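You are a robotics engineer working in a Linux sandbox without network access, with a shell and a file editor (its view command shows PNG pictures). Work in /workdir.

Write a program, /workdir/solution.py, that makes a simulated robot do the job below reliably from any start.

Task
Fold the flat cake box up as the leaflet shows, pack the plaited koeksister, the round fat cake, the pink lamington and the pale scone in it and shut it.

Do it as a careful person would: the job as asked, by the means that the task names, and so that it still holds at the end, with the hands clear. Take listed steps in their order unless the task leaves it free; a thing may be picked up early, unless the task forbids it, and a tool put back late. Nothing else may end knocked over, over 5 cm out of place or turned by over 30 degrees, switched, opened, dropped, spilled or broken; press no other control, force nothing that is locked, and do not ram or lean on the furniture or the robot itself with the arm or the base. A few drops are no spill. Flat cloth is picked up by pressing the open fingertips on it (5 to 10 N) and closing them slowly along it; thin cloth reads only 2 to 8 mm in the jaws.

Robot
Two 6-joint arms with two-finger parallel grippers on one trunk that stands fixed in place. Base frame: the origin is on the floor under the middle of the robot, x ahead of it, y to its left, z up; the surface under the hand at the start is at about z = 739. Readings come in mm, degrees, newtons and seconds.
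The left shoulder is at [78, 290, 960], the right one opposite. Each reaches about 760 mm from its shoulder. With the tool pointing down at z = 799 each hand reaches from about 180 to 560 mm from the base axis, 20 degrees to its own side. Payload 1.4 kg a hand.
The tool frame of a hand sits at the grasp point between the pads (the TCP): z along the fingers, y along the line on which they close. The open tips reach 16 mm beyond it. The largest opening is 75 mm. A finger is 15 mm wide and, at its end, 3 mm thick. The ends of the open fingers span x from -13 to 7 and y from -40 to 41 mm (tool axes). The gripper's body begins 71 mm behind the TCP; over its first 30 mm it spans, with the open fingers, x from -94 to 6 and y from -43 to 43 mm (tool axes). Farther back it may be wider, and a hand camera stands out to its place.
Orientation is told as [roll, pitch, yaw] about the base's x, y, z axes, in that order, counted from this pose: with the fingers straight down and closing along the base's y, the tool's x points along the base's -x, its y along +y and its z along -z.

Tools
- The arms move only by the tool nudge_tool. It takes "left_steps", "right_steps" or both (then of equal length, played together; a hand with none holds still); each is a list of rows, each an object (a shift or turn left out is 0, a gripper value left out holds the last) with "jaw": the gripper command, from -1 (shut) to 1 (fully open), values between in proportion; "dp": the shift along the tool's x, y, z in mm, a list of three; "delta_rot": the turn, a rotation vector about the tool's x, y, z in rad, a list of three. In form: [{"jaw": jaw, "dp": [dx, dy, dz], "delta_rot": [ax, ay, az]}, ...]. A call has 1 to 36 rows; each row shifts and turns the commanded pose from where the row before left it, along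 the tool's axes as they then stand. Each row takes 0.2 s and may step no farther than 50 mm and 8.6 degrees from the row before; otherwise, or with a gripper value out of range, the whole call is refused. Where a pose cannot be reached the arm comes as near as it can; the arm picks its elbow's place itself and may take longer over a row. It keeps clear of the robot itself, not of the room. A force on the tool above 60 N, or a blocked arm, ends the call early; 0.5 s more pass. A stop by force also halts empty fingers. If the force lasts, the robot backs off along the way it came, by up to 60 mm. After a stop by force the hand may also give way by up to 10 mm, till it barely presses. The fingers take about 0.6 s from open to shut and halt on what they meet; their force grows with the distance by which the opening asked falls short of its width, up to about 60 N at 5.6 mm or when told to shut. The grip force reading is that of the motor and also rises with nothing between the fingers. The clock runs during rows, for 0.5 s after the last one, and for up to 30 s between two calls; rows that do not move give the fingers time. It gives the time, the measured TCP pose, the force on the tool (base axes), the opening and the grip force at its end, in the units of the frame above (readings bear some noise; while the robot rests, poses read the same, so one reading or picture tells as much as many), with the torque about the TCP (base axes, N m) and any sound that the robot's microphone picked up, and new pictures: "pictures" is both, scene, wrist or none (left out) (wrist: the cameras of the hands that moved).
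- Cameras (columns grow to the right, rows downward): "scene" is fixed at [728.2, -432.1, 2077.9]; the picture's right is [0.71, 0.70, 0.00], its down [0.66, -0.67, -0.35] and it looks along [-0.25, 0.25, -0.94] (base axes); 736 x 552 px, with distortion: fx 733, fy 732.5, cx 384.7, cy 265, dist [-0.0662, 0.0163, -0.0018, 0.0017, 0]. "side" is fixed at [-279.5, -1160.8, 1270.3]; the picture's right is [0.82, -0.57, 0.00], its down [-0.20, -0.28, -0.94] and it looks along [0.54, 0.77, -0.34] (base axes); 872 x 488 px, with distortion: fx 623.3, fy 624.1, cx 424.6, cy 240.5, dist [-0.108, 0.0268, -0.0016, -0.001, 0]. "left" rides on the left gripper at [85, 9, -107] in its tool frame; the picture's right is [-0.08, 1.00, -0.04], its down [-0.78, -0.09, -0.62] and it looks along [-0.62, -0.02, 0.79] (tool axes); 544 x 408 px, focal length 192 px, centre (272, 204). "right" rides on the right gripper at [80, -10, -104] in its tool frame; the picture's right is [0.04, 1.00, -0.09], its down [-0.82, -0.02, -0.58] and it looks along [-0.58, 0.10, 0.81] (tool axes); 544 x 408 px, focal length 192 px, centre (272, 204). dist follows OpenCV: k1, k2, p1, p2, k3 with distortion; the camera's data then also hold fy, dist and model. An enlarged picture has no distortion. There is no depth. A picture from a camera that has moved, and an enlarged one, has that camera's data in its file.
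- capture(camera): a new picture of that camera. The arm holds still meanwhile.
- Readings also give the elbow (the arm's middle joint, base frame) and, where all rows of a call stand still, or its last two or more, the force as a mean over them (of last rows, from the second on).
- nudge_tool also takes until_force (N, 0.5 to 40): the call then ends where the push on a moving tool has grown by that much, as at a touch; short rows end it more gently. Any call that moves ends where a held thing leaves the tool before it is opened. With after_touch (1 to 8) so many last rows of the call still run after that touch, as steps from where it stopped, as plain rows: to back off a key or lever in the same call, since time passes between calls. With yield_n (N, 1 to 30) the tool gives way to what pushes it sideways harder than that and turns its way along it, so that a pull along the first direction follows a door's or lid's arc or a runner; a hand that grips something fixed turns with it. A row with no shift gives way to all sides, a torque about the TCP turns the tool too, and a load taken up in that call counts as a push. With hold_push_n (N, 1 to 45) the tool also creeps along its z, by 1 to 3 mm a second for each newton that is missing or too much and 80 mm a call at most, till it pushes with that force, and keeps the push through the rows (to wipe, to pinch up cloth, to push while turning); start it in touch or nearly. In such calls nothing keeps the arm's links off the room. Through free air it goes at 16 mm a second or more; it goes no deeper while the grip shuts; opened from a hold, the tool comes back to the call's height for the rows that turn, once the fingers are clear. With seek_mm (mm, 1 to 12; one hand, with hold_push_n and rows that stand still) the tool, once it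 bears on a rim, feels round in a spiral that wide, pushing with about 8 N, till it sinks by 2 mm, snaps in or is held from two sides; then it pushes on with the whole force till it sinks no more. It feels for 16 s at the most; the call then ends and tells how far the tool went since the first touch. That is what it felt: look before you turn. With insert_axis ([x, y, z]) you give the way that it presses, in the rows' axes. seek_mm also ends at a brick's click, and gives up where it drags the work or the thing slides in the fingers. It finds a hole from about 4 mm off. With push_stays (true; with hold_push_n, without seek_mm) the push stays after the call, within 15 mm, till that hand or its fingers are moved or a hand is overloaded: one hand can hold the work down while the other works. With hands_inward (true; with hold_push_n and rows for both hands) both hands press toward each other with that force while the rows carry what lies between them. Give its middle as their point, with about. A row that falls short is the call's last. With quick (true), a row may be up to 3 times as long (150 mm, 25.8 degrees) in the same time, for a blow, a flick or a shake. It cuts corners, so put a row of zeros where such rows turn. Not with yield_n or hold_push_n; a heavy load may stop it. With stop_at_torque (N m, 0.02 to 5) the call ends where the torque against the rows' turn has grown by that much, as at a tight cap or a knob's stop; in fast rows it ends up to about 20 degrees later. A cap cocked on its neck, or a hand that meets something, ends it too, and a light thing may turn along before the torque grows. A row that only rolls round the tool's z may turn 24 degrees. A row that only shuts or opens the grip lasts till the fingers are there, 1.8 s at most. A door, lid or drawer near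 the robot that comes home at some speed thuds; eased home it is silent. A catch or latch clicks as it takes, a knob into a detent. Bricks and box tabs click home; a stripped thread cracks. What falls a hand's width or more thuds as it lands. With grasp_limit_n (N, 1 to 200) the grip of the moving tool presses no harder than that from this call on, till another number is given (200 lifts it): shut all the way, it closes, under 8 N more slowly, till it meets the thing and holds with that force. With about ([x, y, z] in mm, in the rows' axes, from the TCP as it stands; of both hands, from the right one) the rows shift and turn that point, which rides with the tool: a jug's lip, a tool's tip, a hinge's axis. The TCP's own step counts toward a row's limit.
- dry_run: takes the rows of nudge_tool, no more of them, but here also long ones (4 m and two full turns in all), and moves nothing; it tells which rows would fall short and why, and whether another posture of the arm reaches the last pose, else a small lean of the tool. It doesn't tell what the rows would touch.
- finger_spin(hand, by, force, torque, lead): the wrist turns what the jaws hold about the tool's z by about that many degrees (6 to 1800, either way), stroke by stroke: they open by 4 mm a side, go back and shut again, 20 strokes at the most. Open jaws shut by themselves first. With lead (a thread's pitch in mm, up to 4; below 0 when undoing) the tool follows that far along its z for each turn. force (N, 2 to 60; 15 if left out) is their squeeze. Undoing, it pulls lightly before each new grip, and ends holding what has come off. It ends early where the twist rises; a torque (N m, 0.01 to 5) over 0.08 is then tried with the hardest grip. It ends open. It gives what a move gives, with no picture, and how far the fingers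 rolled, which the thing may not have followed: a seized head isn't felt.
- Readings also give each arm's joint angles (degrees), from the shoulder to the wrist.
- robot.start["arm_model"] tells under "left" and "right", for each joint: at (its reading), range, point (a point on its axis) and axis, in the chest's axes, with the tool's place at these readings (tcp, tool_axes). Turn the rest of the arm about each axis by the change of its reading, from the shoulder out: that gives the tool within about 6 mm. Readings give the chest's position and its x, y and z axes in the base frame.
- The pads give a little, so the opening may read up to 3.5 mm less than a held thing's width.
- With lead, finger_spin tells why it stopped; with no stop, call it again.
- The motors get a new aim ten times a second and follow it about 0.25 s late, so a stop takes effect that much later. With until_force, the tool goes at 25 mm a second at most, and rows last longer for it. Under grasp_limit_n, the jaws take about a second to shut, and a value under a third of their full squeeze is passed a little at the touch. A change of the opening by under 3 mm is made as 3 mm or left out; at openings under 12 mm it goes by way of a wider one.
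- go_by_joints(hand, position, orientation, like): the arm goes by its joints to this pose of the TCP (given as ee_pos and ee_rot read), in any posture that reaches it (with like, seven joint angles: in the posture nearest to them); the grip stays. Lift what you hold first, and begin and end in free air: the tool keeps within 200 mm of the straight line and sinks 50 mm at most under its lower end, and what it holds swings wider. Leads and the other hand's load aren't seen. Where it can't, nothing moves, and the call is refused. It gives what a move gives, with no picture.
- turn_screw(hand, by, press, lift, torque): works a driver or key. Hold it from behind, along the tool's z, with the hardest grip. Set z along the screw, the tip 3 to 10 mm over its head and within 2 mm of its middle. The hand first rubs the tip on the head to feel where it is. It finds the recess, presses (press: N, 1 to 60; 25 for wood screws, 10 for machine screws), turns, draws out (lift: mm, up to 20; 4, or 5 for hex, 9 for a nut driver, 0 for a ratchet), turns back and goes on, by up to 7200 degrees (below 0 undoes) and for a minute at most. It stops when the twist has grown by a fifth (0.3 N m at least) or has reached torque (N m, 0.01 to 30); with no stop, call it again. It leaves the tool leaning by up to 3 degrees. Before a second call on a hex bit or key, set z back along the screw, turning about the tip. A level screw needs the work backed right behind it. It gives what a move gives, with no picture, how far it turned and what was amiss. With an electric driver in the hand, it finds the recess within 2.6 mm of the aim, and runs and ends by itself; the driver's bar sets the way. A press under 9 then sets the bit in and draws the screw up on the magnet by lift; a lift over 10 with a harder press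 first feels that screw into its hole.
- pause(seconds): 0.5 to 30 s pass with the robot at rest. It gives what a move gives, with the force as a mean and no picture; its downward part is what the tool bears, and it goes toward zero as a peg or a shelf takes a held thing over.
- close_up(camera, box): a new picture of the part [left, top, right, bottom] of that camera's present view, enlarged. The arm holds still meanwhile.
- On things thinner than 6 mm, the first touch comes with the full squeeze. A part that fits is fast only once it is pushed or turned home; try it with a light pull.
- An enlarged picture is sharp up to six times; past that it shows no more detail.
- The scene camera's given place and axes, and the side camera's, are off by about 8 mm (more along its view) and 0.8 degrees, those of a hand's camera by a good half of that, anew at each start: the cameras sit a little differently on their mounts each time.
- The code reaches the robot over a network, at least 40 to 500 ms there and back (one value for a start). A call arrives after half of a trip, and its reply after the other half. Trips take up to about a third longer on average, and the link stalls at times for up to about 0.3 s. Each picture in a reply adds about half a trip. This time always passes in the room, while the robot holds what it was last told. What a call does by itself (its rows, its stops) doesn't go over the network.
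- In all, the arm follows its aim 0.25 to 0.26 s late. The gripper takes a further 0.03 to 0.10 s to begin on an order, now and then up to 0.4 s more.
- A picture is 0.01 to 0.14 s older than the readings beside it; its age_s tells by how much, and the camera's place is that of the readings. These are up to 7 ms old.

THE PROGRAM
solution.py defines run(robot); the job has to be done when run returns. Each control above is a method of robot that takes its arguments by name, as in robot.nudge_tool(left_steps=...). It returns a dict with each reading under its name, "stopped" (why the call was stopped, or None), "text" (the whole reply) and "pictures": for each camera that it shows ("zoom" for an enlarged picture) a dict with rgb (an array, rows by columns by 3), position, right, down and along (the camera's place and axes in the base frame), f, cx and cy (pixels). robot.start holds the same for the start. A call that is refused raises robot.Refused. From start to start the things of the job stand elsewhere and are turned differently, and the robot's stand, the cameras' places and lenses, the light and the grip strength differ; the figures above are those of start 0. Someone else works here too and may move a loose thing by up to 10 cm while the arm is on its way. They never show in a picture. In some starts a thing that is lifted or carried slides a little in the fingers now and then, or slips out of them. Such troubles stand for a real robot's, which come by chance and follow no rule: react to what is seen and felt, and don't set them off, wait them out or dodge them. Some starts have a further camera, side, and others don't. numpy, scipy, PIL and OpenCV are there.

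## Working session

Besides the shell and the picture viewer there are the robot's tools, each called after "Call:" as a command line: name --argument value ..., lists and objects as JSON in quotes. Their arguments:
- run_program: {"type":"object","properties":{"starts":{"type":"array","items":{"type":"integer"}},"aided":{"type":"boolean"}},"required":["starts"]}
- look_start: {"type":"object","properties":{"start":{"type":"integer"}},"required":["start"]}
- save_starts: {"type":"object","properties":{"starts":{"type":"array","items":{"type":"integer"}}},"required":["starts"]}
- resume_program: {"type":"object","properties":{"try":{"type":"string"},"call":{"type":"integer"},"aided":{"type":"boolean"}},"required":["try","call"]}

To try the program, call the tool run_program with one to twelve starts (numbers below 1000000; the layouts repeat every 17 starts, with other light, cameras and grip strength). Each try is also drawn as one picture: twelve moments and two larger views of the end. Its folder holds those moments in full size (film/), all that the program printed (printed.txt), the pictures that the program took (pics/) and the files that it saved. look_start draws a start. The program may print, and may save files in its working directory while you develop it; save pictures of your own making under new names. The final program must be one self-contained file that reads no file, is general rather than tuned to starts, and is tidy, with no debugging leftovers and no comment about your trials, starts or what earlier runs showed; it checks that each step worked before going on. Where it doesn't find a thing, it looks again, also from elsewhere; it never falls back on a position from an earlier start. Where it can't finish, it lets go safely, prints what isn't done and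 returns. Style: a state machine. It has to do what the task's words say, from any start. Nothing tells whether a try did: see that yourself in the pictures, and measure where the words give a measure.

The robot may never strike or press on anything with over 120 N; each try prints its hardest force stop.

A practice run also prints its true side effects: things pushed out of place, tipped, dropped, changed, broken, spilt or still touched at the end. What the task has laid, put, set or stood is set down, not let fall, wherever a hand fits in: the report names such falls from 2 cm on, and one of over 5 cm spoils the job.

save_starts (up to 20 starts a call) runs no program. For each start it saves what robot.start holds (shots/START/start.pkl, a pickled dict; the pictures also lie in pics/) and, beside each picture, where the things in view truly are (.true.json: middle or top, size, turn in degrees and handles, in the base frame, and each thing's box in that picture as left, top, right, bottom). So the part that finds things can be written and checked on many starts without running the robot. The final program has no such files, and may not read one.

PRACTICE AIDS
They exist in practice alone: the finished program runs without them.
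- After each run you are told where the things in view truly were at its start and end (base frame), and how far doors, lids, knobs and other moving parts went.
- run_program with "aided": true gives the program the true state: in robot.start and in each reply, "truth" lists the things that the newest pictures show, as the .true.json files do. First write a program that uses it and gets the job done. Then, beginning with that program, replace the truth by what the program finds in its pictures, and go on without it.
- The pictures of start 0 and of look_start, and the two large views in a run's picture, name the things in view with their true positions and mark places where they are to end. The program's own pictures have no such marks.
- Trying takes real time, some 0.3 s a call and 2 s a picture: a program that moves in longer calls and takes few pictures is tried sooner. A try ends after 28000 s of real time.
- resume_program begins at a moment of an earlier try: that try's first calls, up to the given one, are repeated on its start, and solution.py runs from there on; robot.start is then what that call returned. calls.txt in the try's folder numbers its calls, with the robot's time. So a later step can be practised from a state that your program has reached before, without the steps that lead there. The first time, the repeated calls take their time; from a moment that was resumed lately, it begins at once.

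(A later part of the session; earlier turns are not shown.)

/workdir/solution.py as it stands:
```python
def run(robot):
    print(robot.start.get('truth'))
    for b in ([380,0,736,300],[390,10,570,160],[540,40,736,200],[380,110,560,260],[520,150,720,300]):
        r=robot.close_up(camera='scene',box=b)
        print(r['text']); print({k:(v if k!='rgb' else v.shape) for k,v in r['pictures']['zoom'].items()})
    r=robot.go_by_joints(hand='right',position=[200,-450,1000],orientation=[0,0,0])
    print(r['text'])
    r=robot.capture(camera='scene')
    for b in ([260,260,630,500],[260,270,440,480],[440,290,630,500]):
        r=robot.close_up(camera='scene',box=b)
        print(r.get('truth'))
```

Call:
run_program --starts '[14]' --aided true

```text
start 14: the program ran to its end; ended at 4 s after 10 calls; force stops 0; side effects: none; picture: runs/002_start14/film.png
truly, at the start (base frame, mm): flat cake box middle [435.0, -64.0, 751.0], turned -167.0 degrees; plaited koeksister middle [632.0, 373.0, 763.0], turned -33.0 degrees; flat cake box inside top [435.0, -66.0, 752.0], turned -167.0 degrees; round fat cake middle [468.0, 205.0, 767.0], turned 146.0 degrees; pink lamington middle [521.0, 248.0, 767.0], turned 125.0 degrees; pale scone middle [574.0, 318.0, 766.0], turned -100.0 degrees; flat cake box right front ear middle [302.0, 16.0, 751.0], turned to -0.0 degrees (shut 90.0, open 0.0); flat cake box right side middle [326.0, -89.0, 751.0], turned to 0.0 degrees (shut 90.0, open 0.0); flat cake box front wall middle [412.0, 40.0, 751.0], turned to -0.0 degrees (shut 90.0, open 0.0); flat cake box wall top middle [405.0, 68.0, 751.0], turned to -0.0 degrees (shut 90.0, open 0.0); flat cake box inner wall middle [399.0, 96.0, 751.0],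 turned to -0.0 degrees (shut 90.0, open 0.0); flat cake box right back ear middle [349.0, -193.0, 751.0], turned to 0.0 degrees (shut 90.0, open 0.0); flat cake box back wall middle [458.0, -169.0, 751.0], turned to -0.0 degrees (shut 90.0, open 0.0); flat cake box left front ear middle [521.0, 65.0, 751.0], turned to -0.0 degrees (shut 90.0, open 0.0); flat cake box left side middle [544.0, -40.0, 751.0], turned to 0.0 degrees (shut 90.0, open 0.0); flat cake box right lid wing middle [382.0, -294.0, 751.0], turned to 0.0 degrees (shut 90.0, open 0.0)
truly, at the end (base frame, mm): flat cake box middle [435.0, -64.0, 751.0], turned -167.0 degrees; plaited koeksister middle [632.0, 373.0, 763.0], turned -33.0 degrees; flat cake box inside top [435.0, -66.0, 752.0], turned -167.0 degrees; round fat cake middle [468.0, 205.0, 767.0], turned 146.0 degrees; pink lamington middle [521.0, 248.0, 767.0], turned 125.0 degrees; pale scone middle [574.0, 318.0, 766.0], turned -100.0 degrees; flat cake box inner wall middle [399.0, 96.0, 751.0], turned to -0.0 degrees (shut 90.0, open 0.0); flat cake box wall top middle [405.0, 68.0, 751.0], turned to -0.0 degrees (shut 90.0, open 0.0); flat cake box right lid wing middle [382.0, -294.0, 751.0], turned to 0.0 degrees (shut 90.0, open 0.0); flat cake box right front ear middle [302.0, 16.0, 751.0], turned to -0.0 degrees (shut 90.0, open 0.0); flat cake box front wall middle [412.0, 40.0, 751.0], turned to -0.0 degrees (shut 90.0, open 0.0); enamel cake tray middle [552.0, 284.0, 755.0], turned 134.0 degrees; flat cake box right back ear middle [349.0, -193.0, 751.0], turned to 0.0 degrees (shut 90.0, open 0.0); flat cake box left front ear middle [521.0, 65.0, 751.0], turned to -0.0 degrees (shut 90.0, open 0.0); flat cake box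 lid flap middle [502.0, -364.0, 751.0], turned to 0.0 degrees (shut 90.0, open 0.0); flat cake box lid middle [481.0, -269.0, 751.0], turned to 0.0 degrees (shut 90.0, open 0.0)
truly, parts that move: flat cake box right front ear turns from 90 (shut) to 0 (open) degrees: -0 at the start, -0 to -0 on the way, -0 at the end; flat cake box right side turns from 90 (shut) to 0 (open) degrees: 0 at the start, 0 to 0 on the way, 0 at the end; flat cake box front wall turns from 90 (shut) to 0 (open) degrees: -0 at the start, -0 to -0 on the way, -0 at the end; flat cake box wall top turns from 90 (shut) to 0 (open) degrees: -0 at the start, -0 to -0 on the way, -0 at the end; flat cake box inner wall turns from 90 (shut) to 0 (open) degrees: -0 at the start, -0 to -0 on the way, -0 at the end; flat cake box right back ear turns from 90 (shut) to 0 (open) degrees: 0 at the start, 0 to 0 on the way, 0 at the end; flat cake box back wall turns from 90 (shut) to 0 (open) degrees: -0 at the start, -0 to -0 on the way, -0 at the end; flat cake box left front ear turns from 90 (shut) to 0 (open) degrees: -0 at the start, -0 to -0 on the way, -0 at the end
yaw': -167.0}, {'name': 'round fat cake', 'centre': [468.0, 205.0, 767.0], 'size': [51.0, 51.0, 29.0], 'yaw': 146.0, 'tilt': 0, 'foot_top_z': [753.0, 781.0]}, {'name': 'pink lamington', 'centre': [521.0, 248.0, 767.0], 'size': [44.0, 38.0, 29.0], 'yaw': 125.0, 'tilt': 0, 'foot_top_z': [753.0, 781.0]}, {'name': 'pale scone', 'centre': [574.0, 318.0, 766.0], 'size': [49.0, 49.0, 25.0], 'yaw': -100.0, 'tilt': 0, 'foot_top_z': [753.0, 778.0]}, {'name': 'flat cake box inner wall', 'centre': [399.0, 96.0, 751.0], 'handles': [[395.0, 113.0, 751.0]], 'moves': 'turns', 'axis': [0.98, 0.22, 0.0], 'pivot': [405.0, 72.0, 751.0], 'now': -0.0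, 'shut_open': [90.0, 0.0]}, {'name': 'flat cake box wall top', 'centre': [405.0, 68.0, 751.0], 'moves': 'turns', 'axis': [0.98, 0.22, 0.0], 'pivot': [406.0, 65.0, 751.0], 'now': -0.0, 'shut_open': [90.0, 0.0]}, {'name': 'flat cake box right lid wing', 'centre': [382.0, -294.0, 751.0], 'handles': [[370.0, -309.0, 751.0]], 'moves': 'turns', 'axis': [-0.22, 0.98, 0.0], 'pivot': [401.0, -287.0, 751.0], 'now': 0.0, 'shut_open': [90.0, 0.0]}, {'name': 'flat cake box right front ear', 'centre': [302.0, 16.0, 751.0], 'handles': [[301.0, 39.0, 751.0]], 'moves': 'turns', 'axis': [0.98, 0.22, 0.0], 'pivot': [308.0, -13.0, 751.0], 'now': -0.0, 'shut_open': [90.0, 0.0]}, {'name': 'flat cake box front wall', 'centre': [412.0, 40.0, 751.0], 'moves': 'turns', 'axis': [0.98, 0.22, 0.0], 'pivot': [417.0, 15.0, 751.0], 'now': -0.0, 'shut_open': [90.0, 0.0]}, {'name': 'enamel cake tray', 'centre': [552.0, 284.0, 755.0], 'size': [125.0, 303.0, 11.0], 'yaw': 134.0, 'tilt': 0, 'foot_top_z': [749.0, 760.0]}, {'name': 'flat cake box right back ear', 'centre': [349.0, -193.0, 751.0], 'handles': [[358.0, -214.0, 751.0]], 'moves': 'turns', 'axis': [-0.98, -0.22, 0.0], 'pivot': [342.0, -165.0, 751.0], 'now': 0.0, 'shut_open': [90.0, 0.0]}, {'name': 'flat cake box left front ear', 'centre': [521.0, 65.0, 751.0], 'handles': [[506.0, 85.0, 751.0]], 'moves': 'turns', 'axis': [0.98, 0.22, 0.0], 'pivot': [528.0, 36.0, 751.0], 'now': -0.0, 'shut_open': [90.0, 0.0]}, {'name': 'flat cake box lid flap', 'centre': [502.0, -364.0, 751.0], 'handles': [[505.0, -377.0, 751.0]], 'moves': 'turns', 'axis': [-0.98, -0.22, 0.0], 'pivot': [497.0, -343.0, 751.0], 'now': 0.0, 'shut_open': [90.0, 0.0]}, {'name': 'flat cake box lid', 'centre': [481.0, -269.0, 751.0], 'moves': 'turns', 'axis': [-0.98, -0.22, 0.0], 'pivot':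 [464.0, -194.0, 751.0], 'now': 0.0, 'shut_open': [90.0, 0.0]}]
```

```bash
cd /workdir; ls -R runs/002_start14 | head -60; cut -c1-400 runs/002_start14/printed.txt | head -60; cat runs/002_start14/calls.txt
```

```text
runs/002_start14:
calls.txt
film
film.png
pics
printed.txt
solution.py

runs/002_start14/film:
00_0s.png
01_0s.png
02_0s.png
03_3s.png
04_3s.png
05_3s.png
06_3s.png
07_3s.png
08_3s.png
09_4s.png
10_4s.png
11_4s.png

runs/002_start14/pics:
000_left.json
000_left.png
000_right.json
000_right.png
000_scene.json
000_scene.png
000_side.json
000_side.png
001_zoom.json
001_zoom.png
002_zoom.json
002_zoom.png
003_zoom.json
003_zoom.png
004_zoom.json
004_zoom.png
005_zoom.json
005_zoom.png
007_scene.json
007_scene.png
008_zoom.json
008_zoom.png
009_zoom.json
009_zoom.png
010_zoom.json
010_zoom.png
[{'name': 'flat cake box', 'centre': [435.0, -64.0, 751.0], 'size': [173.0, 163.0, 3.0], 'yaw': -167.0, 'tilt': 0, 'foot_top_z': [749.0, 752.0]}, {'name': 'plaited koeksister', 'centre': [632.0, 373.0, 763.0], 'size': [86.0, 30.0, 20.0], 'yaw': -33.0, 'tilt': 0, 'foot_top_z': [753.0, 773.0]}, {'name': 'flat cake box inside', 'top': [435.0, -66.0, 752.0], 'size': [146.0, 126.0], 'yaw': -167.0}, {'n
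1.81 times; it has an f, cx and cy of its own
{'position': array([ 254.7,  -77.9, 1812.7]), 'right': array([ 0.3622, -0.9321,  0.    ]), 'down': array([-0.8924, -0.3468, -0.2888]), 'along': array([ 0.2692,  0.1046, -0.9574]), 'f': 1251.7, 'cx': 54.0, 'cy': 509.8, 'age_s': 0.089, 'rgb': (550, 736, 3)}
3.63 times; it has an f, cx and cy of its own
{'position': array([ 254.7,  -77.9, 1812.7]), 'right': array([ 0.3622, -0.9321,  0.    ]), 'down': array([-0.8924, -0.3468, -0.2888]), 'along': array([ 0.2692,  0.1046, -0.9574]), 'f': 2502.6, 'cx': -33.0, 'cy': 978.6, 'age_s': 0.097, 'rgb': (550, 736, 3)}
3.39 times; it has an f, cx and cy of its own
{'position': array([ 254.7,  -77.9, 1812.7]), 'right': array([ 0.3622, -0.9321,  0.    ]), 'down': array([-0.8924, -0.3468, -0.2888]), 'along': array([ 0.2692,  0.1046, -0.9574]), 'f': 2338.9, 'cx': -538.3, 'cy': 815.1, 'age_s': 0.094, 'rgb': (550, 736, 3)}
3.65 times; it has an f, cx and cy of its own
{'position': array([ 254.7,  -77.9, 1812.7]), 'right': array([ 0.3622, -0.9321,  0.    ]), 'down': array([-0.8924, -0.3468, -0.2888]), 'along': array([ 0.2692,  0.1046, -0.9574]), 'f': 2518.9, 'cx': 2.0, 'cy': 615.7, 'age_s': 0.081, 'rgb': (550, 736, 3)}
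3.64 times; it has an f, cx and cy of its own
{'position': array([ 254.7,  -77.9, 1812.7]), 'right': array([ 0.3622, -0.9321,  0.    ]), 'down': array([-0.8924, -0.3468, -0.2888]), 'along': array([ 0.2692,  0.1046, -0.9574]), 'f': 2508.9, 'cx': -545.6, 'cy': 468.9, 'age_s': 0.102, 'rgb': (550, 736, 3)}
t: 3.0
left_ee_pos: [291.5, 265.1, 998.9]
left_ee_rot: [-0.3, 0.1, 0.0]
left_wrist_force: [-0.2, 0.5, -0.6]
left_moment: [0.03, -0.05, 0.0]
left_width: 74.9
left_grasp_force: 0.0
left_joint angles: [7.0, 1.3, 0.0, 99.0, 79.8, 89.7, 7.0]
left_elbow: [85.8, 296.9, 1224.0]
right_ee_pos: [200.8, -454.1, 1000.4]
right_ee_rot: [-0.9, 0.4, -0.1]
right_wrist_force: [2.6, -1.4, -0.3]
right_moment: [-0.08, -0.06, -0.07]
right_width: 74.9
right_grasp_force: 0.1
right_joint angles: [-39.2, -7.0, 0.0, 106.6, 80.1, 91.0, -39.1]
right_elbow: [51.1, -291.8, 1221.9]
chest position: [-0.0, -0.0, 960.1]
chest axes: [[1.0, -0.0001, 0.0], [0.0001, 1.0, 0.0], [0.0, 0.0, 1.0]]
[{'name': 'flat cake box', 'centre': [435.0, -64.0, 751.0], 'size': [173.0, 163.0, 3.0], 'yaw': -167.0, 'tilt': 0, 'foot_top_z': [749.0, 752.0]}, {'name': 'plaited koeksister', 'centre': [632.0, 373.0, 763.0], 'size': [86.0, 30.0, 20.0], 'yaw': -33.0, 'tilt': 0, 'foot_top_z': [753.0, 773.0]}, {'name': 'flat cake box inside', 'top': [435.0, -66.0, 752.0], 'size': [146.0, 126.0], 'yaw': -167.0}, {'n
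[{'name': 'flat cake box', 'centre': [435.0, -64.0, 751.0], 'size': [173.0, 163.0, 3.0], 'yaw': -167.0, 'tilt': 0, 'foot_top_z': [749.0, 752.0]}, {'name': 'plaited koeksister', 'centre': [632.0, 373.0, 763.0], 'size': [86.0, 30.0, 20.0], 'yaw': -33.0, 'tilt': 0, 'foot_top_z': [753.0, 773.0]}, {'name': 'flat cake box inside', 'top': [435.0, -66.0, 752.0], 'size': [146.0, 126.0], 'yaw': -167.0}, {'n
[{'name': 'flat cake box', 'centre': [435.0, -64.0, 751.0], 'size': [173.0, 163.0, 3.0], 'yaw': -167.0, 'tilt': 0, 'foot_top_z': [749.0, 752.0]}, {'name': 'plaited koeksister', 'centre': [632.0, 373.0, 763.0], 'size': [86.0, 30.0, 20.0], 'yaw': -33.0, 'tilt': 0, 'foot_top_z': [753.0, 773.0]}, {'name': 'flat cake box inside', 'top': [435.0, -66.0, 752.0], 'size': [146.0, 126.0], 'yaw': -167.0}, {'n
1 0.1 s close_up
2 0.4 s close_up
3 0.6 s close_up
4 0.8 s close_up
5 1.0 s close_up
6 3.0 s go_by_joints
7 3.2 s capture
8 3.4 s close_up
9 3.6 s close_up
10 3.8 s close_up
```

View /workdir/runs/002_start14/pics/001_zoom.png

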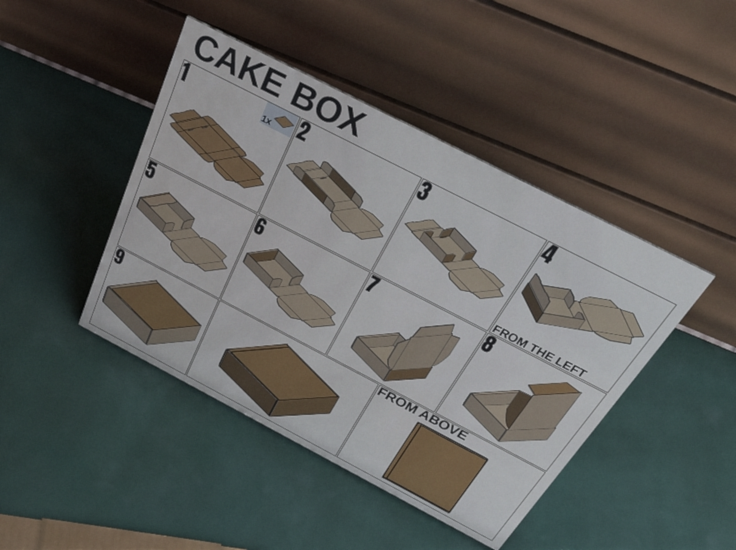

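View /workdir/runs/002_start14/pics/002_zoom.png

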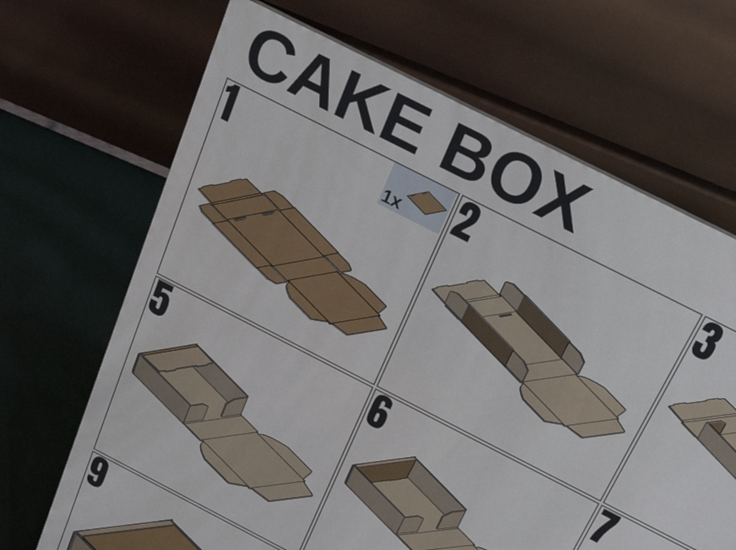

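View /workdir/runs/002_start14/pics/003_zoom.png

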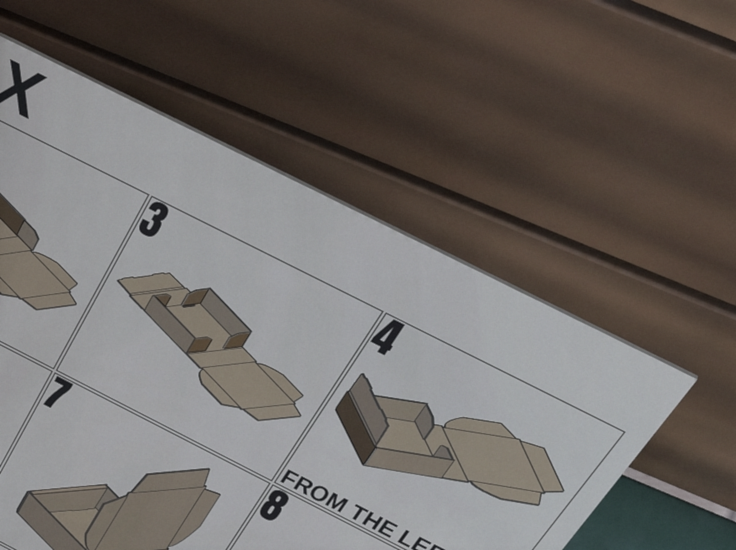

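View /workdir/runs/002_start14/pics/005_zoom.png

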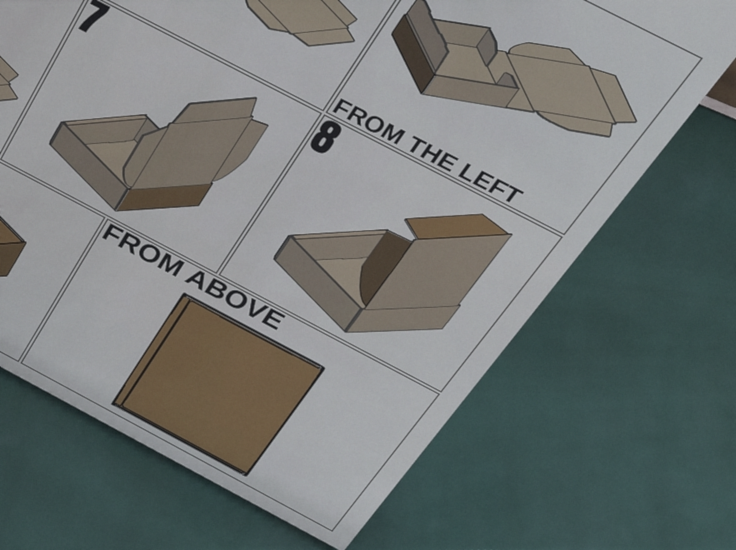

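View /workdir/runs/002_start14/pics/008_zoom.png

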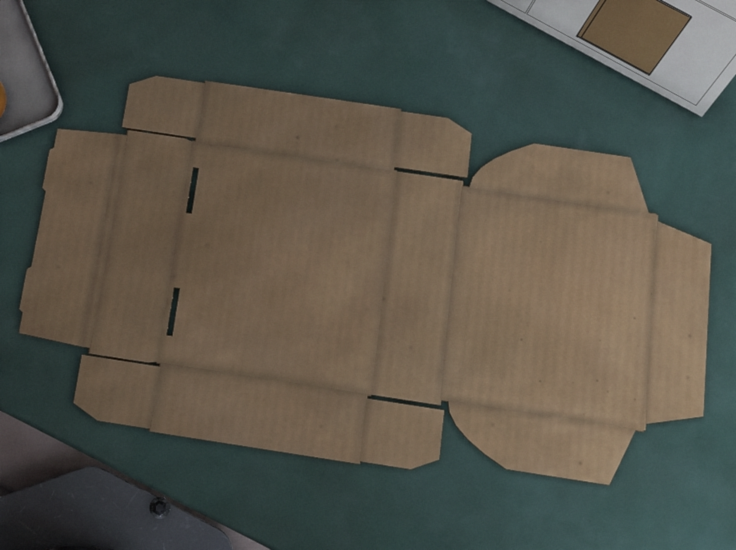

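```bash
mkdir -p /workdir/dev; cd /workdir
cat > dev/base.py <<'E'
import numpy as np, cv2, pickle
from scipy.spatial.transform import Rotation as Rot
R0=np.diag([-1.,1.,-1.])
def rpy2R(r): return Rot.from_euler('xyz',r,degrees=True).as_matrix()@R0
def R2rpy(R): return Rot.from_matrix(R@R0).as_euler('xyz',degrees=True)
def rv(v): return Rot.from_rotvec(v).as_matrix()
def proj(c,P):
    P=np.atleast_2d(P)-c['position']
    x,y,z=P@c['right'],P@c['down'],P@c['along']
    x=x/z;y=y/z
    if 'dist' in c:
        k1,k2,p1,p2,k3=c['dist'];r=x*x+y*y;g=1+k1*r+k2*r*r+k3*r**3
        x,y=x*g+2*p1*x*y+p2*(r+2*x*x),y*g+p1*(r+2*y*y)+2*p2*x*y
    return np.c_[c['cx']+c['f']*x,c['cy']+c.get('fy',c['f'])*y]
E
cat > dev/e1.py <<'E'
def run(robot):
    f=open('log.txt','w')
    def show(tag,r,h='right'):
        print(tag,r['t'],r[h+'_ee_pos'],r[h+'_ee_rot'],r[h+'_wrist_force'],r[h+'_width'],r[h+'_joint angles'],r['stopped'],file=f)
    show('start',robot.start)
    for i in range(3): show('zero',robot.nudge_tool(right_steps=[{}]))
    for i in range(8): show('x-2',robot.nudge_tool(right_steps=[{'dp':[-2,0,0]}]))
    for i in range(8): show('x+2',robot.nudge_tool(right_steps=[{'dp':[2,0,0]}]))
    for i in range(8): show('y-2',robot.nudge_tool(right_steps=[{'dp':[0,-2,0]}]))
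    for i in range(8): show('y+2',robot.nudge_tool(right_steps=[{'dp':[0,2,0]}]))
    for i in range(8): show('z+2',robot.nudge_tool(right_steps=[{'dp':[0,0,2]}]))
    for i in range(8): show('z-2',robot.nudge_tool(right_steps=[{'dp':[0,0,-2]}]))
    r=robot.nudge_tool(right_steps=[{'dp':[-20,-30,10]}]*5);show('big',r);print(r['text'],file=f);print(r.keys(),file=f)
    for i in range(3): show('zero',robot.nudge_tool(right_steps=[{}]))
    r=robot.dry_run(right_steps=[{'dp':[-50,0,0]}]*8);print(r,file=f)
    c=robot.start['pictures']['side']
    for yaw,jaw in ((-35,1),(-35,-1),(55,1),(55,-1)):
        r=robot.go_by_joints(hand='right',position=[300,-500,900],orientation=[0,0,yaw-6]);show('gbj',r)
        r=robot.nudge_tool(right_steps=[{'jaw':jaw}]*2,pictures='wrist');show('jaw',r)
        u,v=proj(c,np.array(r['right_ee_pos'])+[0,0,80])[0]
        robot.close_up(camera='side',box=[int(u-160),int(v-90),int(u+160),int(v+90)])
        u,v=proj(c,np.array(r['right_ee_pos'])+[0,0,30])[0]
        robot.close_up(camera='side',box=[int(u-73),int(v-41),int(u+73),int(v+41)])
        robot.close_up(camera='right',box=[180,160,360,295])
    f.close()
E
cat dev/base.py dev/e1.py > solution.py
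```

```text
(no output)
```

Call:
run_program --starts '[0]' --aided true

```text
start 0: the program ran to its end; ended at 76 s after 76 calls; force stops 0; side effects: none; picture: runs/003_start0/film.png
truly, at the start (base frame, mm): flat cake box middle [359.0, -237.0, 740.0], turned 178.0 degrees; plaited koeksister middle [391.0, 74.0, 753.0], turned -19.0 degrees; flat cake box inside top [359.0, -239.0, 742.0], turned 178.0 degrees; round fat cake middle [437.0, 127.0, 758.0], turned -175.0 degrees; pink lamington middle [520.0, 161.0, 758.0], turned -27.0 degrees; pale scone middle [551.0, 233.0, 756.0], turned 106.0 degrees; flat cake box front wall middle [362.0, -130.0, 740.0], turned to -0.0 degrees (shut 90.0, open 0.0); flat cake box right front ear middle [250.0, -126.0, 740.0], turned to -0.0 degrees (shut 90.0, open 0.0); flat cake box wall top middle [363.0, -101.0, 740.0], turned to -0.0 degrees (shut 90.0, open 0.0); flat cake box inner wall middle [364.0, -72.0, 740.0], turned to -0.0 degrees (shut 90.0, open 0.0); flat cake box right side middle [247.0, -234.0, 740.0], turned to 0.0 degrees (shut 90.0, open 0.0); flat cake box left front ear middle [474.0, -133.0, 740.0], turned to -0.0 degrees (shut 90.0, open 0.0); flat cake box left side middle [471.0, -240.0, 740.0], turned to 0.0 degrees (shut 90.0, open 0.0); flat cake box back wall middle [356.0, -344.0, 740.0], turned to -0.0 degrees (shut 90.0, open 0.0); flat cake box right back ear middle [244.0, -340.0, 740.0], turned to 0.0 degrees (shut 90.0, open 0.0); enamel cake tray middle [485.0, 144.0, 745.0], turned -49.0 degrees
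truly, at the end (base frame, mm): flat cake box middle [359.0, -237.0, 740.0], turned 178.0 degrees; plaited koeksister middle [391.0, 74.0, 753.0], turned -19.0 degrees; flat cake box inside top [359.0, -239.0, 742.0], turned 178.0 degrees; round fat cake middle [437.0, 127.0, 758.0], turned -175.0 degrees; pink lamington middle [520.0, 161.0, 758.0], turned -27.0 degrees; pale scone middle [551.0, 233.0, 756.0], turned 106.0 degrees; flat cake box right lid wing middle [251.0, -446.0, 740.0], turned to 0.0 degrees (shut 90.0, open 0.0); flat cake box lid middle [353.0, -446.0, 740.0], turned to 0.0 degrees (shut 90.0, open 0.0); flat cake box lid flap middle [350.0, -544.0, 740.0], turned to 0.0 degrees (shut 90.0, open 0.0); flat cake box back wall middle [356.0, -344.0, 740.0], turned to -0.0 degrees (shut 90.0, open 0.0); flat cake box left lid wing middle [454.0, -452.0, 740.0], turned to 0.0 degrees (shut 90.0, open 0.0); flat cake box right back ear middle [244.0, -340.0, 740.0], turned to 0.0 degrees (shut 90.0, open 0.0); flat cake box left back ear middle [468.0, -347.0, 740.0], turned to 0.0 degrees (shut 90.0, open 0.0); flat cake box right side middle [247.0, -234.0, 740.0], turned to 0.0 degrees (shut 90.0, open 0.0); enamel cake tray middle [485.0, 144.0, 745.0], turned -49.0 degrees; flat cake box left side middle [471.0, -240.0, 740.0], turned to 0.0 degrees (shut 90.0, open 0.0)
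truly, parts that move: flat cake box front wall turns from 90 (shut) to 0 (open) degrees: -0 at the start, -0 to -0 on the way, -0 at the end; flat cake box right front ear turns from 90 (shut) to 0 (open) degrees: -0 at the start, -0 to -0 on the way, -0 at the end; flat cake box wall top turns from 90 (shut) to 0 (open) degrees: -0 at the start, -0 to -0 on the way, -0 at the end; flat cake box inner wall turns from 90 (shut) to 0 (open) degrees: -0 at the start, -0 to -0 on the way, -0 at the end; flat cake box right side turns from 90 (shut) to 0 (open) degrees: 0 at the start, 0 to 0 on the way, 0 at the end; flat cake box left front ear turns from 90 (shut) to 0 (open) degrees: -0 at the start, -0 to -0 on the way, -0 at the end; flat cake box left side turns from 90 (shut) to 0 (open) degrees: 0 at the start, 0 to 0 on the way, 0 at the end; flat cake box back wall turns from 90 (shut) to 0 (open) degrees: -0 at the start, -0 to -0 on the way, -0 at the end
```

```bash
cd /workdir; ls runs/003_start0 runs/003_start0/pics; cut -c1-600 runs/003_start0/log.txt
cat > dev/mont.py <<'E'
import sys
from PIL import Image, ImageDraw
out=sys.argv[1];n=int(sys.argv[2]);w=int(sys.argv[3]);fs=sys.argv[4:]
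ims=[Image.open(f).convert('RGB') for f in fs]
h=max(int(w*i.size[1]/i.size[0]) for i in ims)
W=Image.new('RGB',(n*w,h*((len(ims)+n-1)//n)))
for k,(i,f) in enumerate(zip(ims,fs)):
    i=i.resize((w,int(w*i.size[1]/i.size[0])),Image.LANCZOS).point(lambda v:int(255*(v/255)**0.7))
    ImageDraw.Draw(i).text((3,3),f.split('/')[-1],fill=(255,255,0))
    W.paste(i,((k%n)*w,(k//n)*h))
W.save(out)
E
```

```text
runs/003_start0:
calls.txt
film
film.png
log.txt
pics
printed.txt
solution.py

runs/003_start0/pics:
000_left.json
000_left.png
000_right.json
000_right.png
000_scene.json
000_scene.png
000_side.json
000_side.png
069_right.json
069_right.png
070_zoom.json
070_zoom.png
071_zoom.json
071_zoom.png
072_zoom.json
072_zoom.png
075_right.json
075_right.png
076_zoom.json
076_zoom.png
077_zoom.json
077_zoom.png
078_zoom.json
078_zoom.png
080_right.json
080_right.png
082_zoom.json
082_zoom.png
083_zoom.json
083_zoom.png
084_zoom.json
084_zoom.png
086_right.json
086_right.png
087_zoom.json
087_zoom.png
088_zoom.json
088_zoom.png
090_zoom.json
090_zoom.png
start 0.0 [308.6, -125.5, 949.6] [0.4, 0.1, 0.1] [0.7, -0.3, -0.6] 75.1 [30.7, 15.2, 0.0, 94.2, 70.5, 89.6, 30.5] None
zero 0.9 [308.6, -125.4, 949.6] [0.4, 0.1, 0.2] [0.9, -0.6, -0.1] 75.1 [30.7, 15.2, 0.0, 94.2, 70.4, 89.6, 30.5] None
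zero 2.0 [308.6, -125.4, 949.6] [0.4, 0.1, 0.2] [0.0, 0.5, 1.0] 75.1 [30.7, 15.2, 0.0, 94.2, 70.4, 89.6, 30.5] None
zero 3.0 [308.6, -125.4, 949.6] [0.4, 0.1, 0.2] [-0.2, -0.4, -0.3] 75.1 [30.7, 15.2, 0.0, 94.2, 70.4, 89.6, 30.5] None
x-2 4.0 [309.3, -126.0, 949.7] [0.4, 0.0, 0.1] [-2.4, -1.4, -1.1] 75.1 [30.5, 15.2, 0.0, 94.1, 70.5, 89.6, 30.4] None
x-2 5.0 [312.4, -125.5, 950.2] [0.5, -0.1, 0.1] [0.0, 0.9, -0.1] 75.1 [30.3, 15.7, 0.0, 93.4, 70.5, 89.6, 30.3] None
x-2 6.0 [313.4, -124.6, 950.3] [0.5, -0.1, 0.1] [-2.6, -0.9, -0.3] 75.1 [30.4, 16.0, 0.0, 93.1, 70.6, 89.6, 30.3] None
x-2 7.1 [314.7, -124.3, 950.4] [0.5, -0.1, 0.1] [-1.6, -0.6, -1.1] 75.1 [30.3, 16.3, 0.0, 92.7, 70.7, 89.6, 30.2] None
x-2 8.1 [316.7, -124.2, 949.8] [0.4, 0.0, 0.1] [-6.1, -3.7, -2.6] 75.1 [30.2, 16.8, 0.0, 92.1, 70.9, 89.6, 30.1] None
x-2 9.1 [318.9, -125.4, 949.4] [0.4, 0.0, 0.1] [-6.7, -1.3, -2.9] 75.1 [29.8, 17.1, 0.0, 91.8, 70.9, 89.6, 29.7] None
x-2 10.2 [321.6, -125.7, 949.1] [0.5, -0.1, 0.1] [-3.1, -0.6, -0.8] 75.1 [29.5, 17.5, 0.0, 91.3, 70.9, 89.6, 29.4] None
x-2 11.2 [322.9, -126.0, 949.6] [0.5, -0.1, 0.1] [-2.8, 0.0, -1.0] 75.1 [29.4, 17.7, 0.0, 91.0, 71.0, 89.6, 29.3] None
x+2 12.2 [322.7, -125.6, 949.6] [0.5, -0.1, 0.1] [-2.0, -1.0, -1.3] 75.1 [29.5, 17.7, 0.0, 91.0, 71.0, 89.6, 29.4] None
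x+2 13.3 [322.3, -125.3, 949.6] [0.5, -0.1, 0.2] [2.1, 0.7, 0.8] 75.1 [29.6, 17.6, 0.0, 91.0, 71.0, 89.6, 29.4] None
x+2 14.3 [320.1, -126.0, 948.1] [0.3, 0.2, 0.2] [1.9, 1.9, -0.3] 75.1 [29.7, 17.5, 0.0, 91.6, 71.0, 89.6, 29.4] None
x+2 15.5 [318.0, -126.5, 948.6] [0.2, 0.3, 0.2] [-2.2, -0.9, -2.6] 75.1 [29.7, 17.2, 0.0, 91.9, 71.0, 89.6, 29.5] None
x+2 16.5 [316.0, -126.9, 948.8] [0.2, 0.3, 0.2] [2.7, 0.7, 0.7] 75.1 [29.8, 16.7, 0.0, 92.5, 70.9, 89.6, 29.6] None
x+2 17.5 [314.1, -126.6, 948.9] [0.2, 0.4, 0.2] [2.2, 0.5, 0.6] 75.1 [30.0, 16.5, 0.0, 92.8, 71.0, 89.6, 29.9] None
x+2 18.5 [312.3, -127.0, 948.8] [0.2, 0.4, 0.2] [2.3, -0.4, 0.9] 75.1 [30.1, 16.1, 0.0, 93.3, 70.9, 89.6, 29.9] None
x+2 19.6 [309.4, -126.6, 949.1] [0.2, 0.5, 0.2] [2.4, 0.9, 0.1] 75.1 [30.4, 15.7, 0.0, 93.8, 70.8, 89.6, 30.2] None
y-2 20.6 [309.2, -127.1, 949.3] [0.2, 0.5, 0.2] [2.3, 1.3, 0.9] 75.1 [30.4, 15.6, 0.0, 93.9, 70.8, 89.6, 30.2] None
y-2 21.8 [307.3, -129.3, 949.5] [0.1, 0.5, 0.1] [2.6, 2.3, 1.3] 75.1 [30.2, 15.0, 0.0, 94.6, 70.8, 89.6, 30.1] None
y-2 22.8 [308.0, -131.2, 949.4] [0.2, 0.4, 0.1] [1.8, 1.7, 0.8] 75.1 [29.9, 14.8, 0.0, 94.8, 70.7, 89.6, 29.8] None
y-2 23.8 [308.1, -132.8, 948.4] [0.1, 0.5, 0.1] [1.9, 2.1, 1.3] 75.1 [29.6, 14.7, 0.0, 95.1, 70.5, 89.6, 29.6] None
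y-2 24.9 [308.0, -134.4, 948.4] [0.1, 0.5, 0.1] [1.2, 1.6, 0.6] 75.1 [29.4, 14.6, 0.0, 95.3, 70.5, 89.6, 29.3] None
y-2 26.0 [307.8, -136.8, 948.9] [0.1, 0.6, 0.1] [-1.5, 1.2, -1.6] 75.1 [29.1, 14.4, 0.0, 95.5, 70.5, 89.7, 29.0] None
y-2 27.0 [308.2, -138.5, 949.4] [0.1, 0.5, 0.1] [3.4, 3.8, 0.4] 75.1 [28.8, 14.1, 0.0, 95.7, 70.5, 89.7, 28.7] None
y-2 28.0 [308.2, -139.9, 949.2] [0.1, 0.5, 0.1] [1.2, 1.7, 1.1] 75.1 [28.6, 14.1, 0.0, 95.8, 70.4, 89.7, 28.5] None
y+2 29.0 [307.4, -138.4, 948.5] [0.1, 0.5, 0.3] [4.0, 1.5, 1.0] 75.1 [28.9, 14.0, 0.0, 96.0, 70.3, 89.7, 28.6] None
y+2 30.0 [307.7, -138.7, 948.3] [0.1, 0.5, 0.2] [0.1, 0.0, -0.6] 75.1 [28.8, 14.1, 0.0, 96.0, 70.3, 89.7, 28.6] None
y+2 31.1 [308.6, -136.4, 949.6] [0.3, 0.2, 0.2] [-1.8, -2.2, -1.2] 75.1 [29.1, 14.2, 0.0, 95.6, 70.3, 89.7, 28.9] None
y+2 32.1 [309.3, -134.2, 949.9] [0.3, 0.1, 0.2] [-4.5, -4.2, -3.1] 75.1 [29.3, 14.4, 0.0, 95.2, 70.4, 89.6, 29.1] None
y+2 33.1 [309.0, -132.2, 949.9] [0.4, 0.1, 0.2] [-3.6, -3.1, -1.9] 75.1 [29.7, 14.5, 0.0, 95.0, 70.3, 89.6, 29.5] None
y+2 34.1 [308.2, -130.8, 949.8] [0.4, 0.1, 0.2] [-6.2, -5.1, -2.5] 75.1 [29.9, 14.6, 0.0, 95.0, 70.3, 89.6, 29.7] None
y+2 35.1 [308.4, -129.0, 949.8] [0.4, 0.0, 0.2] [-0.8, -1.2, -0.4] 75.1 [30.1, 14.7, 0.0, 94.8, 70.3, 89.6, 29.9] None
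y+2 36.1 [309.2, -126.6, 949.7] [0.4, 0.0, 0.2] [-2.9, -1.1, -0.7] 75.1 [30.5, 15.1, 0.0, 94.4, 70.3, 89.6, 30.3] None
z+2 37.1 [309.9, -126.6, 949.6] [0.5, -0.2, 0.2] [0.2, 0.1, 1.7] 75.1 [30.4, 15.0, 0.0, 94.4, 70.2, 89.6, 30.2] None
z+2 38.2 [309.8, -126.0, 948.6] [0.5, -0.2, 0.2] [0.5, -0.1, 2.0] 75.1 [30.5, 15.1, 0.0, 94.6, 69.9, 89.6, 30.4] None
z+2 39.2 [309.2, -126.0, 947.2] [0.5, -0.2, 0.2] [-0.5, -0.1, 0.8] 75.1 [30.5, 15.1, 0.0, 94.9, 69.6, 89.6, 30.3] None
z+2 40.2 [309.6, -126.0, 944.4] [0.5, -0.1, 0.2] [-0.2, -0.5, 0.8] 75.1 [30.5, 15.2, 0.0, 95.4, 69.1, 89.6, 30.4] None
z+2 41.3 [309.4, -126.4, 941.9] [0.5, -0.1, 0.1] [-0.4, 0.1, 0.9] 75.1 [30.4, 15.3, 0.0, 95.9, 68.6, 89.6, 30.3] None
z+2 42.4 [309.5, -126.7, 940.2] [0.5, -0.1, 0.1] [-0.1, 0.5, 1.4] 75.1 [30.4, 15.3, 0.0, 96.2, 68.1, 89.6, 30.3] None
z+2 43.4 [309.1, -126.2, 938.6] [0.5, -0.1, 0.1] [-0.1, -0.5, 1.8] 75.1 [30.5, 15.3, 0.0, 96.6, 67.7, 89.6, 30.4] None
z+2 44.5 [309.2, -126.7, 936.5] [0.5, 0.0, 0.0] [-4.9, -2.3, 0.2] 75.1 [30.4, 15.4, 0.0, 97.0, 67.3, 89.6, 30.4] None
z-2 45.5 [307.9, -126.2, 936.7] [0.4, 0.1, 0.2] [-2.7, -2.8, -1.0] 75.1 [30.6, 15.4, 0.0, 97.0, 67.5, 89.6, 30.4] None
z-2 46.5 [308.8, -126.6, 937.8] [0.4, 0.0, 0.1] [-0.6, -0.5, -1.6] 75.1 [30.5, 15.3, 0.0, 96.7, 67.7, 89.6, 30.4] None
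z-2 47.5 [309.3, -125.6, 940.0] [0.5, -0.1, 0.1] [-1.3, -1.3, -0.6] 75.1 [30.5, 15.4, 0.0, 96.2, 68.1, 89.6, 30.4] None
z-2 48.5 [310.0, -125.6, 941.9] [0.5, -0.1, 0.1] [-1.4, -0.9, -1.4] 75.1 [30.5, 15.4, 0.0, 95.7, 68.5, 89.6, 30.4] None
z-2 49.6 [309.5, -125.5, 943.7] [0.4, 0.0, 0.1] [-1.8, -1.7, -2.0] 75.1 [30.5, 15.4, 0.0, 95.3, 69.1, 89.6, 30.4] None
z-2 50.6 [309.2, -126.0, 945.5] [0.3, 0.1, 0.1] [-0.8, 0.1, -0.7] 75.1 [30.5, 15.4, 0.0, 95.0, 69.6, 89.6, 30.4] None
z-2 51.6 [308.8, -125.8, 945.5] [0.3, 0.2, 0.1] [-1.0, -0.7, -1.9] 75.1 [30.6, 15.4, 0.0, 95.0, 69.7, 89.6, 30.4] None
z-2 52.7 [307.5, -125.9, 947.7] [0.2, 0.4, 0.2] [-0.1, -1.7, -0.6] 75.1 [30.7, 15.3, 0.0, 94.6, 70.3, 89.6, 30.5] None
big 54.5 [408.2, -275.0, 899.2] [-0.1, 0.1, 0.0] [-9.2, 0.4, -2.2] 75.1 [3.7, 28.6, 0.0, 87.1, 64.3, 90.1, 3.7] None
t: 54.5
left_ee_pos: [300.8, 144.9, 994.0]
left_ee_rot: [-0.4, 0.3, 0.0]
left_wrist_force: [-0.9, 1.0, -0.4]
left_moment: [0.01, -0.01, -0.03]
left_width: 75.1
left_grasp_force: 0.1
left_joint angles: [28.4, 11.5, 0.0, 88.8, 79.8, 89.6, 28.4]
left_elbow: [124.3, 265.0, 1219.1]
right_ee_pos: [408.2, -275.0, 899.2]
right_ee_rot: [-0.1, 0.1, 0.0]
right_wrist_force: [-9.2, 0.4, -2.2]
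right_moment: [-0.04, -0.06, -0.06]
right_width: 75.1
right_grasp_force: 0.0
right_joint angles: [3.7, 28.6, 0.0, 87.1, 64.3, 90.1, 3.7]
right_elbow: [206.0, -290.0, 1192.0]
right joints allow a turn about the tool's z of: [120.0, -120.0]
chest position: [0.2, -0.1, 960.1]
chest axes: [[1.0, 0.0, 0.0], [0.0, 1.0, 0.0], [0.0, 0.0, 1.0]]
dict_keys(['stopped', 'text', 't', 'left_ee_pos', 'left_ee_rot', 'left_wrist_force', 'left_moment', 'left_width', 'left_grasp_force', 'left_joint angles', 'left_elbow', 'right_ee_pos', 'right_ee_rot', 'right_wrist_force', 'right_moment', 'right_width', 'right_grasp_force', 'right_joint angles', 'right_elbow', "right joints allow a turn about the tool's z of", 'chest position', 'chest axes', 'truth', 'pictures'])
zero 55.5 [408.7, -274.6, 899.3] [-0.1, -0.1, 0.0] [-3.2, 0.1, -0.7] 75.1 [3.8, 28.6, 0.0, 87.0, 64.3, 90.2, 3.7] None
zero 56.5 [408.7, -274.6, 899.3] [-0.1, -0.1, 0.0] [-2.9, -0.6, 0.2] 75.1 [3.8, 28.6, 0.0, 87.0, 64.3, 90.2, 3.7] None
zero 57.6 [408.7, -274.6, 899.3] [-0.1, -0.1, 0.0] [-2.4, 0.8, -1.0] 75.1 [3.8, 28.6, 0.0, 87.0, 64.3, 90.2, 3.7] None
{'stopped': None, 'text': 'right hand would fall short: row 3, 4, 5, 6, 7, 8 (row 3: joint 4 at its end (1 is at the shoulder); short by 46.0 mm and 0.0 degrees; no clear posture reaches the last pose from here)', 'right hand would fall short': 'row 3, 4, 5, 6, 7, 8 (row 3: joint 4 at its end (1 is at the shoulder); short by 46.0 mm and 0.0 degrees; no clear posture reaches the last pose from here)', 'truth': [{'name': 'flat cake box', 'centre': [359.0, -237.0, 740.0], 'size': [173.0, 163.0, 3.0], 'yaw': 178.0, 'tilt': 0, 'foot_top_z': [739.0, 742.0]}, {'name': 'plaited koeksister', 'centre': 
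gbj 59.4 [300.3, -502.6, 898.6] [-0.4, 0.0, -41.1] [4.1, -2.1, 0.9] 75.1 [-40.0, 21.2, 0.0, 98.1, 60.8, 90.4, 1.0] None
jaw 60.6 [300.2, -502.7, 898.5] [-0.5, 0.0, -41.1] [2.1, -1.7, 1.0] 75.1 [-40.1, 21.2, 0.0, 98.1, 60.8, 90.5, 1.1] None
gbj 63.2 [300.2, -502.7, 898.5] [-0.5, 0.0, -41.1] [1.2, -1.9, -0.7] 75.1 [-40.1, 21.2, 0.0, 98.1, 60.8, 90.5, 1.1] None
jaw 64.9 [298.9, -502.1, 898.8] [-0.4, 0.1, -41.1] [1.7, -0.7, 0.0] 0.0 [-40.1, 20.9, 0.0, 98.4, 60.8, 90.4, 1.0] None
gbj 68.0 [299.1, -501.7, 899.4] [0.4, 0.2, 48.6] [7.4, -4.3, 0.3] 0.0 [-32.1, 12.8, 0.0, 108.9, 58.8, 90.1, -80.7] None
jaw 69.6 [299.5, -500.3, 899.0] [0.2, 0.1, 48.8] [0.4, -0.5, -0.4] 75.1 [-31.9, 12.6, 0.0, 109.3, 58.4, 90.0, -80.6] None
gbj 72.2 [299.5, -500.3, 899.0] [0.2, 0.1, 48.8] [1.0, -2.0, -0.5] 75.1 [-31.9, 12.6, 0.0, 109.3, 58.4, 90.0, -80.6] None
jaw 73.8 [299.3, -500.1, 898.9] [0.3, 0.1, 48.8] [-0.9, 0.6, -1.1] 0.0 [-31.9, 12.6, 0.0, 109.3, 58.4, 90.0, -80.7] None
```

```bash
cd /workdir; p=runs/003_start0/pics; python3 dev/mont.py pics/m.png 2 800 $p/070_zoom.png $p/071_zoom.png $p/082_zoom.png $p/083_zoom.png $p/087_zoom.png $p/088_zoom.png;  python3 dev/mont.py pics/m2.png 2 700 $p/069_right.png $p/072_zoom.png $p/075_right.png $p/078_zoom.png
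```

```text
(no output)
```

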